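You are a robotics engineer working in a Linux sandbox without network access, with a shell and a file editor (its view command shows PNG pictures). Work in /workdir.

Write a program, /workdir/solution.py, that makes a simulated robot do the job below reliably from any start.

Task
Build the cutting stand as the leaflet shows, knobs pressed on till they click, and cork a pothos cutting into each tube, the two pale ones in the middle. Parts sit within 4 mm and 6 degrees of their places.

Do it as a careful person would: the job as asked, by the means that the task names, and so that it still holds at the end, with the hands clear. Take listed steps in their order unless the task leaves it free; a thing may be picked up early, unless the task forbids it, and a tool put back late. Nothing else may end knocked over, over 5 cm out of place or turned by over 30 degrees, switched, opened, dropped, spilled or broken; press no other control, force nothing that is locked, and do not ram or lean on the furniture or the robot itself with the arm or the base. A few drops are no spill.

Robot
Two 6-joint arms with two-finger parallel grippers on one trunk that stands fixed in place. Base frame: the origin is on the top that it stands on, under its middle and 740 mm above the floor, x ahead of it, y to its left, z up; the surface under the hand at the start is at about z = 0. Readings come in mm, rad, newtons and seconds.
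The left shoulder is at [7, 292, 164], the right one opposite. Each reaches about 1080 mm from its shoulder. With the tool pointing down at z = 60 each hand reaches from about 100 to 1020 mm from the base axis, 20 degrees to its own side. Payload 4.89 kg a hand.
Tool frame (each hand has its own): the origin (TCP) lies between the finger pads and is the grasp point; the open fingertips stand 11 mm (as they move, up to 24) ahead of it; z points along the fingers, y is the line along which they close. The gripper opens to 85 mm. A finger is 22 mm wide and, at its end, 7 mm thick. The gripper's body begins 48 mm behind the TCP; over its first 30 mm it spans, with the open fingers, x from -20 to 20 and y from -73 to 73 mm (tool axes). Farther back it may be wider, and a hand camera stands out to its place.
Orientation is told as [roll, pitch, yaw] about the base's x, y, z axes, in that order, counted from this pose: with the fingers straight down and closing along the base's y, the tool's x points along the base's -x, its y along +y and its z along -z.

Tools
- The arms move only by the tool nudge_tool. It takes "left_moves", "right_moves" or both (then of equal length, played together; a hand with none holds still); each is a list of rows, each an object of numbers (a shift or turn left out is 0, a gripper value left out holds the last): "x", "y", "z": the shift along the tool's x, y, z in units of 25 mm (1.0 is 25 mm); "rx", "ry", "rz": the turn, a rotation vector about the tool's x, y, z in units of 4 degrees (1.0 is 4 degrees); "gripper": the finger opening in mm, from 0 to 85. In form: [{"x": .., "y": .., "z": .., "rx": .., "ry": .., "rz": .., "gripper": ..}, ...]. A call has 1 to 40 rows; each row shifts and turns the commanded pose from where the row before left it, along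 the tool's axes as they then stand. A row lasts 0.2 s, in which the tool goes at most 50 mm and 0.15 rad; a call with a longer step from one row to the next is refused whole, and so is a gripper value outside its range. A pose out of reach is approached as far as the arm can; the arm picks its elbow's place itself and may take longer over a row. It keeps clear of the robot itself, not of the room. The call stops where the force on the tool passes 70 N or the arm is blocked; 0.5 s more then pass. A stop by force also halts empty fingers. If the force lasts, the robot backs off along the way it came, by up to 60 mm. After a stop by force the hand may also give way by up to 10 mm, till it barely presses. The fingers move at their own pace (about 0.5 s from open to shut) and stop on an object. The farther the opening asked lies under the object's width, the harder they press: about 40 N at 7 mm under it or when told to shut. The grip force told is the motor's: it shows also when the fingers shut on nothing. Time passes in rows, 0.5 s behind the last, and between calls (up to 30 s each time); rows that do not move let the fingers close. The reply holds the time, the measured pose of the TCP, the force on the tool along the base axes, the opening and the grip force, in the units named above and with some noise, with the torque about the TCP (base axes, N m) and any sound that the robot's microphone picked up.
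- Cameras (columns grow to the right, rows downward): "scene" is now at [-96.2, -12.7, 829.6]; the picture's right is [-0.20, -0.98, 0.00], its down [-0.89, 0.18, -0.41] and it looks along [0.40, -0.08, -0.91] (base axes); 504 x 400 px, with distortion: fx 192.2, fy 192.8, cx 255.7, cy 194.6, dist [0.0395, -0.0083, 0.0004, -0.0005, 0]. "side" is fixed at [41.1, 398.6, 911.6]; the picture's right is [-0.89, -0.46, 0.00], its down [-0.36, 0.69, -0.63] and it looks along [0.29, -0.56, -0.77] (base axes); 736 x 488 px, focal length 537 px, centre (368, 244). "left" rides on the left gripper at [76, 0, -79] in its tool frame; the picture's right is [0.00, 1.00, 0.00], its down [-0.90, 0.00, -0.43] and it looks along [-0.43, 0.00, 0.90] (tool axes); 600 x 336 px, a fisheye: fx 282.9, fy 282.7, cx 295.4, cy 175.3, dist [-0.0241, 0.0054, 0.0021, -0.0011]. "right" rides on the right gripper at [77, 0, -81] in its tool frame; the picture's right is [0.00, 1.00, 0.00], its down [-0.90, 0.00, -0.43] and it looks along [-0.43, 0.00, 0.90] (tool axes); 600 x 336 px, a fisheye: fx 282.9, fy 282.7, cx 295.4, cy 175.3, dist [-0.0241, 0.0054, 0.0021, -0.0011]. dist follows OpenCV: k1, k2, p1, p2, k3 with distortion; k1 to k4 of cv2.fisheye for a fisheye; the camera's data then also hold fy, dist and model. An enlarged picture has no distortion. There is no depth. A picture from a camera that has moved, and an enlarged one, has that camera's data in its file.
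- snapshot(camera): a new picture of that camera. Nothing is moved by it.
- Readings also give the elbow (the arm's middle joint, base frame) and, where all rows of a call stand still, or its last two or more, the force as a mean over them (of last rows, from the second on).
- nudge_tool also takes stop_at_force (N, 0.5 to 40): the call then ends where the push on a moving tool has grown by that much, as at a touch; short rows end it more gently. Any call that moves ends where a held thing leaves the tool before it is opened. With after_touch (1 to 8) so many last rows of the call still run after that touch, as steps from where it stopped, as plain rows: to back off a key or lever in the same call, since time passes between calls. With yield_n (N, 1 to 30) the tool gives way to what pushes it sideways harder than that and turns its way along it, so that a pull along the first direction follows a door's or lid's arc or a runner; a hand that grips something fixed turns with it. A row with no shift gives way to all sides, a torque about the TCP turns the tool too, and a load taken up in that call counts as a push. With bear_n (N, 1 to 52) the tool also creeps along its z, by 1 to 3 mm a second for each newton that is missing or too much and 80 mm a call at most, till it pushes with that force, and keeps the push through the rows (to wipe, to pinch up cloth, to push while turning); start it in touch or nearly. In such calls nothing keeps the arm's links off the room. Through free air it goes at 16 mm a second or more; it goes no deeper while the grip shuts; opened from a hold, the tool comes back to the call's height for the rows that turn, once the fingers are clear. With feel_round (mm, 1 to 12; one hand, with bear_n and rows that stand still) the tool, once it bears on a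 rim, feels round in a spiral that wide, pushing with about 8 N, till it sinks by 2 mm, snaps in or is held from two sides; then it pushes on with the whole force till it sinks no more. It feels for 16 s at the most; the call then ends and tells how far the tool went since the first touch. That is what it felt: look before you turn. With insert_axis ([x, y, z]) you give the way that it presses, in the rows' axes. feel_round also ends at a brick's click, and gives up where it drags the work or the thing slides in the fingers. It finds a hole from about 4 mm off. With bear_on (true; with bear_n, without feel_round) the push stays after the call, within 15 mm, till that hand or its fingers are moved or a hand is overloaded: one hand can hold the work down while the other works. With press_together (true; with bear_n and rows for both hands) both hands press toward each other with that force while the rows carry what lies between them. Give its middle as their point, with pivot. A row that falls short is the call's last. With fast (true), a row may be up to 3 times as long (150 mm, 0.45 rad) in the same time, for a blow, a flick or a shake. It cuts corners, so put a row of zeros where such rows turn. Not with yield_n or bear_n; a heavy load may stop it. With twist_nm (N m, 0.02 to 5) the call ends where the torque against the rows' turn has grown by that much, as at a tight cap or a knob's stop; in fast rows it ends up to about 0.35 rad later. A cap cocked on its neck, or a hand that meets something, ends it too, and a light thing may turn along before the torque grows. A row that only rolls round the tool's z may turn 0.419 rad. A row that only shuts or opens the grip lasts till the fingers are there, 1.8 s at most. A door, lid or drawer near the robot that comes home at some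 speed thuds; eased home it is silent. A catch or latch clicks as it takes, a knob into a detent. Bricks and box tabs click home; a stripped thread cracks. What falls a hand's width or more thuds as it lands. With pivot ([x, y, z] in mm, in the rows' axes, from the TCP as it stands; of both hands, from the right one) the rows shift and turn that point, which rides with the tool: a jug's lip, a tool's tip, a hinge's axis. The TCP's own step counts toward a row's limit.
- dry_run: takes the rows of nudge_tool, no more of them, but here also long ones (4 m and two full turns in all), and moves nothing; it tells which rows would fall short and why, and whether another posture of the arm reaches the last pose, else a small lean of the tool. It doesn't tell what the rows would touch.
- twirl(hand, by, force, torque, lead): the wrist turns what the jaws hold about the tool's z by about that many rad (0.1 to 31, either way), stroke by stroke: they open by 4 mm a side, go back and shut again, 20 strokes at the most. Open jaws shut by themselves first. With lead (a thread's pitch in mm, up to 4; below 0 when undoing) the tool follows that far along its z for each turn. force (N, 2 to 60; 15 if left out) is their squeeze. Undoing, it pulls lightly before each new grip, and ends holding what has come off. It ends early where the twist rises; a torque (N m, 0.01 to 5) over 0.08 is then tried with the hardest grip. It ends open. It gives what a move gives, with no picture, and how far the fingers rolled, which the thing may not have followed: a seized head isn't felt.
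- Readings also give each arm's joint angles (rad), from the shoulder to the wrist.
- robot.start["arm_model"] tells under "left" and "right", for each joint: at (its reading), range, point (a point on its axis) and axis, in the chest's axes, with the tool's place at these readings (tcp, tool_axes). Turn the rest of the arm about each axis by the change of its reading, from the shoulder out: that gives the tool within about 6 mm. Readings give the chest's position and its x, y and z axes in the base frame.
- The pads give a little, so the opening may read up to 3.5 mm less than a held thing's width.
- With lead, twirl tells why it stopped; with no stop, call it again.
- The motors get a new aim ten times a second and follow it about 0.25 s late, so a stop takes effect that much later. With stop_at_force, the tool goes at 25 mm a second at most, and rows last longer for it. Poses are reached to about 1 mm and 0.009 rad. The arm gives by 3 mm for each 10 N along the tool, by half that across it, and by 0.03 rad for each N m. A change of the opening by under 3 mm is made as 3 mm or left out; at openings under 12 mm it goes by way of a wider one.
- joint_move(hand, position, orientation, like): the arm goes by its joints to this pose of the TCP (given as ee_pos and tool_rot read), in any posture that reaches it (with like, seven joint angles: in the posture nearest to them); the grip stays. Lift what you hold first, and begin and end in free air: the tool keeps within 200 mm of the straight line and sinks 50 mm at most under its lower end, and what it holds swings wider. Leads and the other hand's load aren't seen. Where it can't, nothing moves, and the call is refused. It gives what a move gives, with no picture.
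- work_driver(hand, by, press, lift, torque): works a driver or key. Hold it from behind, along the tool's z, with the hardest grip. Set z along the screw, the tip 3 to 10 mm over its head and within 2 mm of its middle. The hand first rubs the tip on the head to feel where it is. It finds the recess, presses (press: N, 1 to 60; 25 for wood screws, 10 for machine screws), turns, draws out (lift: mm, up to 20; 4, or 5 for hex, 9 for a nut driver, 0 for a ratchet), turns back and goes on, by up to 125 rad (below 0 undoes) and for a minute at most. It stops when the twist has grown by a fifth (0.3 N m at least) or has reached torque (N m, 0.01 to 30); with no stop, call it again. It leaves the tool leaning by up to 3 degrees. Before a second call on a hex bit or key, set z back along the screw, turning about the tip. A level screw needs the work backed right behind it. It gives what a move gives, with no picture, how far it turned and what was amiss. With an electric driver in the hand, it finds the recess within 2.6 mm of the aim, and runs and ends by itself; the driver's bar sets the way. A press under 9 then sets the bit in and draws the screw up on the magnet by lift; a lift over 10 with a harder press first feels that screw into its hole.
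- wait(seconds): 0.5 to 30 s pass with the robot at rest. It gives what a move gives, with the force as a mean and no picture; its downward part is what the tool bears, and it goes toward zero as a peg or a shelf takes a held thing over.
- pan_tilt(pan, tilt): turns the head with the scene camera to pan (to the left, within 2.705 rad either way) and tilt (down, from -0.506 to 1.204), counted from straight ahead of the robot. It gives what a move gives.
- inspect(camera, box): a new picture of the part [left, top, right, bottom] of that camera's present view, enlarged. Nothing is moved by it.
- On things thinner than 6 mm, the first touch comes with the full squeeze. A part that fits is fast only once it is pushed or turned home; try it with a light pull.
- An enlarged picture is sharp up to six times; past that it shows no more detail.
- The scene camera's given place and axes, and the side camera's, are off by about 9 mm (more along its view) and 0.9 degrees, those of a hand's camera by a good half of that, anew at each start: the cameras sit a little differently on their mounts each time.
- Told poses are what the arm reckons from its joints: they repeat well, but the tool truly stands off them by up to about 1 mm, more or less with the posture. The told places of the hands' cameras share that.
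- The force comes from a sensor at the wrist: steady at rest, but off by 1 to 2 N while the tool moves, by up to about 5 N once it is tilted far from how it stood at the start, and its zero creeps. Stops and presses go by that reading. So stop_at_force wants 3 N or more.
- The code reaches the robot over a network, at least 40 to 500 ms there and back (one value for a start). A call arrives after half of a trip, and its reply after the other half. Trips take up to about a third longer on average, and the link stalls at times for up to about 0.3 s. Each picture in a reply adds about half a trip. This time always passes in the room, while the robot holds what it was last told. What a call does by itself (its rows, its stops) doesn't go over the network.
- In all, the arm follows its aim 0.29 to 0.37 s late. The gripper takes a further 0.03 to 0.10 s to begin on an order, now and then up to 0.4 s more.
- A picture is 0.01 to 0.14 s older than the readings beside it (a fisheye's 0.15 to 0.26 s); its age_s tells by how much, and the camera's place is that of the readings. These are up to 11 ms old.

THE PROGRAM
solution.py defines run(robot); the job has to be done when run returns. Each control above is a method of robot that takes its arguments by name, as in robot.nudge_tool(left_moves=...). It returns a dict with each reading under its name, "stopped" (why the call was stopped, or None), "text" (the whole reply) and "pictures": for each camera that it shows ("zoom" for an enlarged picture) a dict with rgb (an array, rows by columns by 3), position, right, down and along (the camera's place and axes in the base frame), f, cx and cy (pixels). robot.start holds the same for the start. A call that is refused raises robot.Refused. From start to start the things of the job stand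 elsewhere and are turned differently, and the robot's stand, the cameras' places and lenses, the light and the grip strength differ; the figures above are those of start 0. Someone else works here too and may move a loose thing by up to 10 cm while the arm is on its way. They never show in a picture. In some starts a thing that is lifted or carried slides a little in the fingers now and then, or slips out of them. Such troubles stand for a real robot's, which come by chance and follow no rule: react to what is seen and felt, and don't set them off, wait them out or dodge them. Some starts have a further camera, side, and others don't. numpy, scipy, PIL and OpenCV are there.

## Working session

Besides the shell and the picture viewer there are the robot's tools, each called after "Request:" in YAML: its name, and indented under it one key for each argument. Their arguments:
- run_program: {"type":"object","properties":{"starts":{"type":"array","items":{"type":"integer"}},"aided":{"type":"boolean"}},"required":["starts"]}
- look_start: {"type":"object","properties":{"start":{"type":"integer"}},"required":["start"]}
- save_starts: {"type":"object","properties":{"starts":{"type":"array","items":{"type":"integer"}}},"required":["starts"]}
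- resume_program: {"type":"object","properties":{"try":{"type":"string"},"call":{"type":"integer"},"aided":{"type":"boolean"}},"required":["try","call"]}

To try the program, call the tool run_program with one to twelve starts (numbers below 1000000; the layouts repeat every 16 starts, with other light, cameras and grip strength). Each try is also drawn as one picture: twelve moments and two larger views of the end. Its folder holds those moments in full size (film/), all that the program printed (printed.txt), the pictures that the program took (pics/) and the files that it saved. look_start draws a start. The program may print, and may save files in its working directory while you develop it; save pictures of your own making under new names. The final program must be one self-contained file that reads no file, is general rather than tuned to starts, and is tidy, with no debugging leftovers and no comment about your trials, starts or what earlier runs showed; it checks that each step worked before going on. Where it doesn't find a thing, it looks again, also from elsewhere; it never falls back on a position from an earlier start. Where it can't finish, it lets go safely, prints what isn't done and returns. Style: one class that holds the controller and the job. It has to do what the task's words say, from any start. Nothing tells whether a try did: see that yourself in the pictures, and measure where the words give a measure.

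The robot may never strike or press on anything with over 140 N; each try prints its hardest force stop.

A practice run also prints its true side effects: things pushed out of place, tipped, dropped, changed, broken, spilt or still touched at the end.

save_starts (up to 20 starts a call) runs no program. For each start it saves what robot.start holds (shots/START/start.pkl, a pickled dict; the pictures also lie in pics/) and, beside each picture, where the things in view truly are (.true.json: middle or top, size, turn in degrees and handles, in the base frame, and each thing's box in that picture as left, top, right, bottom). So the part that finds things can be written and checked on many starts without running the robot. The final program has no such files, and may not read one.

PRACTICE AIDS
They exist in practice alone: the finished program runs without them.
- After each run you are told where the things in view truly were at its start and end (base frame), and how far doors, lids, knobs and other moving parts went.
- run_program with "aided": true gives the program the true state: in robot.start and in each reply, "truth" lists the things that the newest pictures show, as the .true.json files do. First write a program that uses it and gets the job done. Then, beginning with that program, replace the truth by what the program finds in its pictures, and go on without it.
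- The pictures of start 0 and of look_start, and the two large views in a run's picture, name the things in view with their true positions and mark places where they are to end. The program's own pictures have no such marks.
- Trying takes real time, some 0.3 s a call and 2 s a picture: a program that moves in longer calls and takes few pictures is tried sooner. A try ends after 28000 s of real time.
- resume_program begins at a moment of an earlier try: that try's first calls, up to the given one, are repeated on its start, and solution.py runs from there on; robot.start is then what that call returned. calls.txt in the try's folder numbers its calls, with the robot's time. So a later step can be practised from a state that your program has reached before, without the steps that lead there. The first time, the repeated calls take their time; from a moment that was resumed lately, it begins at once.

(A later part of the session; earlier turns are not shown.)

Request:
run_program:
  starts: [280,281,282,284,285,287]

```text
start 280: the program ran to its end; ended at 1915 s after 731 calls; force stops 0; side effects: none; picture: runs/083_start280/film.png
truly, at the start (base frame, mm): stand plinth middle [379.0, -82.0, 14.0], turned -90.0 degrees; wooden upright middle [481.0, 23.0, 9.0], turned 99.0 degrees; wooden upright middle [473.0, -133.0, 9.0], turned -37.0 degrees; tube rail middle [216.0, -67.0, 8.0], turned -89.0 degrees; glass tube middle [228.0, 232.0, 79.0], turned 76.0 degrees; glass tube middle [282.0, 218.0, 79.0], turned 76.0 degrees; glass tube middle [336.0, 204.0, 79.0], turned 76.0 degrees; glass tube middle [391.0, 190.0, 79.0], turned 76.0 degrees; dark pothos cutting middle [214.0, -256.0, 14.0], turned -105.0 degrees; pale pothos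 cutting middle [183.0, -204.0, 16.0], turned -71.0 degrees; pale pothos cutting middle [527.0, -217.0, 19.0], turned -8.0 degrees; dark pothos cutting middle [218.0, -166.0, 23.0], turned -100.0 degrees; brass knob middle [277.0, 5.0, 12.0], turned -34.0 degrees; brass knob middle [152.0, 294.0, 12.0], turned 142.0 degrees; cutting stand leaflet middle [629.0, -32.0, 133.0], turned -89.0 degrees; cutting holder middle [340.0, -317.0, 51.0], turned -90.0 degrees
truly, at the end (base frame, mm): stand plinth middle [379.0, -82.0, 14.0], turned -90.0 degrees; wooden upright middle [380.0, -237.0, 76.0], turned -90.0 degrees; wooden upright middle [379.0, 73.0, 76.0], turned 90.0 degrees; tube rail middle [380.0, -82.0, 121.0], turned -90.0 degrees; glass tube middle [379.0, 17.0, 83.0], turned 60.0 degrees; glass tube middle [379.0, -49.0, 83.0], turned 45.0 degrees; glass tube middle [379.0, -115.0, 83.0], turned 45.0 degrees; glass tube middle [380.0, -182.0, 83.0], turned 45.0 degrees; dark pothos cutting middle [380.0, -181.0, 159.0], turned -41.0 degrees; pale pothos cutting middle [377.0, -111.0, 154.0], turned 120.0 degrees; pale pothos cutting middle [382.0, -55.0, 154.0], turned -62.0 degrees; dark pothos cutting middle [379.0, 17.0, 159.0], turned 53.0 degrees; brass knob middle [380.0, -237.0, 141.0], turned -77.0 degrees; brass knob middle [379.0, 73.0, 140.0], turned 14.0 degrees

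start 281: the program ran to its end; ended at 1459 s after 543 calls; force stops 0; side effects: none; picture: runs/083_start281/film.png
truly, at the start (base frame, mm): stand plinth middle [327.0, -16.0, 14.0], turned -93.0 degrees; wooden upright middle [441.0, 92.0, 9.0], turned 87.0 degrees; wooden upright middle [430.0, -99.0, 9.0], turned -90.0 degrees; tube rail middle [180.0, -23.0, 8.0], turned -81.0 degrees; glass tube middle [244.0, 247.0, 79.0], turned 83.0 degrees; glass tube middle [300.0, 239.0, 79.0], turned 83.0 degrees; glass tube middle [355.0, 232.0, 79.0], turned 83.0 degrees; glass tube middle [411.0, 225.0, 79.0], turned 83.0 degrees; dark pothos cutting middle [296.0, -382.0, 14.0], turned -85.0 degrees; pale pothos cutting middle [275.0, -257.0, 101.0], turned 179.0 degrees; pale pothos cutting middle [395.0, -347.0, 12.0], turned -103.0 degrees; dark pothos cutting middle [387.0, -408.0, 14.0], turned 61.0 degrees; brass knob middle [95.0, -108.0, 12.0], turned -138.0 degrees; brass knob middle [97.0, 224.0, 12.0], turned -49.0 degrees; cutting stand leaflet middle [583.0, 6.0, 133.0], turned -91.0 degrees; cutting holder middle [316.0, -257.0, 51.0], turned -90.0 degrees
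truly, at the end (base frame, mm): stand plinth middle [327.0, -16.0, 14.0], turned -93.0 degrees; wooden upright middle [319.0, -171.0, 76.0], turned -93.0 degrees; wooden upright middle [336.0, 139.0, 76.0], turned 87.0 degrees; tube rail middle [328.0, -16.0, 121.0], turned -93.0 degrees; glass tube middle [332.0, 83.0, 83.0], turned 57.0 degrees; glass tube middle [329.0, 17.0, 83.0], turned 72.0 degrees; glass tube middle [326.0, -48.0, 83.0], turned 42.0 degrees; glass tube middle [323.0, -115.0, 83.0], turned 41.0 degrees; dark pothos cutting middle [332.0, 83.0, 159.0], turned -157.0 degrees; pale pothos cutting middle [321.0, -47.0, 154.0], turned 158.0 degrees; pale pothos cutting middle [330.0, 23.0, 154.0], turned 83.0 degrees; dark pothos cutting middle [323.0, -115.0, 159.0], turned -104.0 degrees; brass knob middle [319.0, -171.0, 141.0], turned 175.0 degrees; brass knob middle [336.0, 139.0, 140.0], turned -21.0 degrees

start 282: the program ran to its end; ended at 1266 s after 497 calls; force stops 0; side effects: none; picture: runs/083_start282/film.png
truly, at the start (base frame, mm): stand plinth middle [354.0, -77.0, 14.0], turned -99.0 degrees; wooden upright middle [469.0, 33.0, 9.0], turned 90.0 degrees; wooden upright middle [469.0, -153.0, 9.0], turned -90.0 degrees; tube rail middle [229.0, -70.0, 8.0], turned -89.0 degrees; glass tube middle [232.0, 187.0, 79.0], turned 98.0 degrees; glass tube middle [287.0, 194.0, 79.0], turned 98.0 degrees; glass tube middle [343.0, 202.0, 79.0], turned 98.0 degrees; glass tube middle [398.0, 209.0, 79.0], turned 98.0 degrees; dark pothos cutting middle [167.0, -154.0, 19.0], turned -46.0 degrees; pale pothos cutting middle [145.0, -140.0, 20.0], turned 38.0 degrees; pale pothos cutting middle [453.0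, -483.0, 12.0], turned 167.0 degrees; dark pothos cutting middle [601.0, -250.0, 16.0], turned 140.0 degrees; brass knob middle [84.0, 203.0, 12.0], turned -26.0 degrees; brass knob middle [113.0, -50.0, 12.0], turned 47.0 degrees; cutting holder middle [354.0, -320.0, 51.0], turned -90.0 degrees; cutting stand leaflet middle [620.0, -32.0, 133.0], turned -94.0 degrees
truly, at the end (base frame, mm): stand plinth middle [354.0, -77.0, 14.0], turned -99.0 degrees; wooden upright middle [379.0, 76.0, 76.0], turned 81.0 degrees; wooden upright middle [329.0, -230.0, 76.0], turned -99.0 degrees; tube rail middle [354.0, -77.0, 121.0], turned -99.0 degrees; glass tube middle [337.0, -175.0, 83.0], turned 51.0 degrees; glass tube middle [349.0, -109.0, 83.0], turned 66.0 degrees; glass tube middle [358.0, -44.0, 83.0], turned 66.0 degrees; glass tube middle [370.0, 21.0, 83.0], turned 66.0 degrees; dark pothos cutting middle [369.0, 21.0, 159.0], turned 152.0 degrees; pale pothos cutting middle [360.0, -50.0, 154.0], turned -73.0 degrees; pale pothos cutting middle [352.0, -105.0, 154.0], turned 48.0 degrees; dark pothos cutting middle [338.0, -175.0, 159.0], turned -159.0 degrees; brass knob middle [379.0, 76.0, 140.0], turned -6.0 degrees; brass knob middle [329.0, -230.0, 140.0], turned 52.0 degrees
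The tube slipped out of the right hand as it was lifted.

start 284: the program ran to its end; ended at 1302 s after 534 calls; force stops 0; side effects: none; picture: runs/083_start284/film.png
truly, at the start (base frame, mm): stand plinth middle [345.0, -44.0, 14.0], turned -95.0 degrees; wooden upright middle [468.0, 42.0, 9.0], turned 96.0 degrees; wooden upright middle [469.0, -172.0, 9.0], turned -64.0 degrees; tube rail middle [234.0, -68.0, 8.0], turned -90.0 degrees; glass tube middle [331.0, 212.0, 79.0], turned 90.0 degrees; glass tube middle [387.0, 212.0, 79.0], turned 90.0 degrees; glass tube middle [443.0, 212.0, 79.0], turned 90.0 degrees; glass tube middle [499.0, 211.0, 79.0], turned 90.0 degrees; dark pothos cutting middle [424.0, -254.0, 62.0], turned -161.0 degrees; pale pothos cutting middle [75.0, -183.0, 19.0], turned -28.0 degrees; pale pothos cutting middle [541.0, -330.0, 19.0], turned -152.0 degrees; dark pothos cutting middle [344.0, -397.0, 69.0], turned -98.0 degrees; brass knob middle [64.0, 207.0, 12.0], turned 18.0 degrees; brass knob middle [158.0, 91.0, 12.0], turned -15.0 degrees; cutting stand leaflet middle [639.0, -53.0, 133.0], turned -90.0 degrees; tube holder middle [415.0, 212.0, 21.0], turned -90.0 degrees
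truly, at the end (base frame, mm): stand plinth middle [345.0, -44.0, 14.0], turned -95.0 degrees; wooden upright middle [359.0, 111.0, 76.0], turned 85.0 degrees; wooden upright middle [332.0, -198.0, 76.0], turned -95.0 degrees; tube rail middle [346.0, -43.0, 121.0], turned -95.0 degrees; glass tube middle [337.0, -142.0, 83.0], turned 55.0 degrees; glass tube middle [342.0, -76.0, 83.0], turned 55.0 degrees; glass tube middle [348.0, -11.0, 83.0], turned 55.0 degrees; glass tube middle [354.0, 56.0, 83.0], turned 70.0 degrees; dark pothos cutting middle [338.0, -142.0, 159.0], turned -155.0 degrees; pale pothos cutting middle [343.0, -10.0, 154.0], turned 167.0 degrees; pale pothos cutting middle [348.0, -78.0, 154.0], turned -32.0 degrees; dark pothos cutting middle [354.0, 56.0, 159.0], turned -37.0 degrees; brass knob middle [359.0, 111.0, 140.0], turned 42.0 degrees; brass knob middle [332.0, -198.0, 140.0], turned -20.0 degrees

start 285: the program ran to its end; ended at 1446 s after 568 calls; force stops 0; side effects: none; picture: runs/083_start285/film.png
truly, at the start (base frame, mm): stand plinth middle [372.0, -70.0, 14.0], turned -92.0 degrees; wooden upright middle [475.0, 84.0, 9.0], turned 100.0 degrees; wooden upright middle [477.0, -167.0, 9.0], turned -84.0 degrees; tube rail middle [155.0, -49.0, 8.0], turned -93.0 degrees; glass tube middle [291.0, 235.0, 79.0], turned 81.0 degrees; glass tube middle [346.0, 226.0, 79.0], turned 81.0 degrees; glass tube middle [402.0, 218.0, 79.0], turned 81.0 degrees; glass tube middle [457.0, 210.0, 79.0], turned 81.0 degrees; dark pothos cutting middle [278.0, -260.0, 14.0], turned 1.0 degrees; pale pothos cutting middle [299.0, -220.0, 12.0], turned -157.0 degrees; pale pothos cutting middle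 [533.0, -478.0, 12.0], turned 140.0 degrees; dark pothos cutting middle [297.0, -124.0, 28.0], turned -140.0 degrees; brass knob middle [110.0, 194.0, 12.0], turned -125.0 degrees; brass knob middle [193.0, 187.0, 12.0], turned -117.0 degrees; board stack leaflet middle [628.0, 510.0, 133.0], turned -90.0 degrees; cutting stand leaflet middle [627.0, -45.0, 133.0], turned -89.0 degrees
truly, at the end (base frame, mm): stand plinth middle [372.0, -70.0, 14.0], turned -92.0 degrees; wooden upright middle [367.0, -225.0, 76.0], turned -92.0 degrees; wooden upright middle [378.0, 85.0, 76.0], turned 88.0 degrees; tube rail middle [372.0, -70.0, 121.0], turned -92.0 degrees; glass tube middle [376.0, 28.0, 83.0], turned 58.0 degrees; glass tube middle [373.0, -38.0, 83.0], turned 58.0 degrees; glass tube middle [371.0, -104.0, 83.0], turned 50.0 degrees; glass tube middle [368.0, -169.0, 83.0], turned 58.0 degrees; dark pothos cutting middle [368.0, -169.0, 159.0], turned -11.0 degrees; pale pothos cutting middle [373.0, -108.0, 154.0], turned -65.0 degrees; pale pothos cutting middle [376.0, -42.0, 154.0], turned -65.0 degrees; dark pothos cutting middle [376.0, 29.0, 159.0], turned -120.0 degrees; brass knob middle [378.0, 85.0, 140.0], turned -167.0 degrees; brass knob middle [367.0, -225.0, 140.0], turned -134.0 degrees
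The knob slipped out of the left hand as it was carried.

start 287: the program ran to its end; ended at 1475 s after 572 calls; force stops 0; side effects: none; picture: runs/083_start287/film.png
truly, at the start (base frame, mm): stand plinth middle [352.0, -82.0, 14.0], turned -89.0 degrees; wooden upright middle [475.0, 66.0, 9.0], turned 94.0 degrees; wooden upright middle [443.0, -175.0, 9.0], turned -90.0 degrees; tube rail middle [229.0, -70.0, 8.0], turned -89.0 degrees; glass tube middle [271.0, 194.0, 79.0], turned 92.0 degrees; glass tube middle [326.0, 196.0, 79.0], turned 92.0 degrees; glass tube middle [382.0, 198.0, 79.0], turned 92.0 degrees; glass tube middle [438.0, 200.0, 79.0], turned 92.0 degrees; dark pothos cutting middle [267.0, -374.0, 14.0], turned -80.0 degrees; pale pothos cutting middle [81.0, -196.0, 19.0], turned -53.0 degrees; pale pothos cutting middle [486.0, -278.0, 19.0], turned 163.0 degrees; dark pothos cutting middle [183.0, -191.0, 14.0], turned 33.0 degrees; brass knob middle [202.0, 209.0, 12.0], turned -133.0 degrees; cutting holder middle [354.0, -320.0, 51.0], turned -90.0 degrees; cutting stand leaflet middle [628.0, -60.0, 133.0], turned -90.0 degrees; board stack leaflet middle [628.0, 510.0, 133.0], turned -90.0 degrees
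truly, at the end (base frame, mm): stand plinth middle [352.0, -82.0, 14.0], turned -89.0 degrees; wooden upright middle [354.0, -237.0, 76.0], turned -90.0 degrees; wooden upright middle [351.0, 73.0, 76.0], turned 90.0 degrees; tube rail middle [352.0, -82.0, 121.0], turned -90.0 degrees; glass tube middle [353.0, -180.0, 83.0], turned 46.0 degrees; glass tube middle [352.0, -116.0, 83.0], turned 60.0 degrees; glass tube middle [351.0, -49.0, 83.0], turned 75.0 degrees; glass tube middle [352.0, 17.0, 83.0], turned 90.0 degrees; dark pothos cutting middle [352.0, -181.0, 159.0], turned 42.0 degrees; pale pothos cutting middle [347.0, -51.0, 154.0], turned -154.0 degrees; pale pothos cutting middle [352.0, -109.0, 154.0], turned 88.0 degrees; dark pothos cutting middle [351.0, 17.0, 159.0], turned -21.0 degrees; brass knob middle [354.0, -237.0, 140.0], turned -163.0 degrees; brass knob middle [351.0, 73.0, 140.0], turned 144.0 degrees
```

```bash
cd /workdir; cmp solution.py bak/final_v5.py && cmp solution.py runs/083_start287/solution.py && echo "same as tested"; grep -c "^class " solution.py; grep -nE "[^_.a-z](open|exec|log)\(|pickle|truth" solution.py; grep -H . runs/08[123]_start*/printed.txt
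```

```text
same as tested
1
runs/081_start272/printed.txt:The knob slipped out of the left hand as it was carried.
runs/081_start272/printed.txt:The tube slipped out of the left hand as it was lifted.
runs/081_start273/printed.txt:The cutting slipped out of the right hand as it was carried.
runs/081_start302/printed.txt:The tube slipped out of the left hand as it was lifted.
runs/082_start277/printed.txt:The tube slipped out of the left hand as it was lifted.
runs/083_start282/printed.txt:The tube slipped out of the right hand as it was lifted.
runs/083_start285/printed.txt:The knob slipped out of the left hand as it was carried.
```

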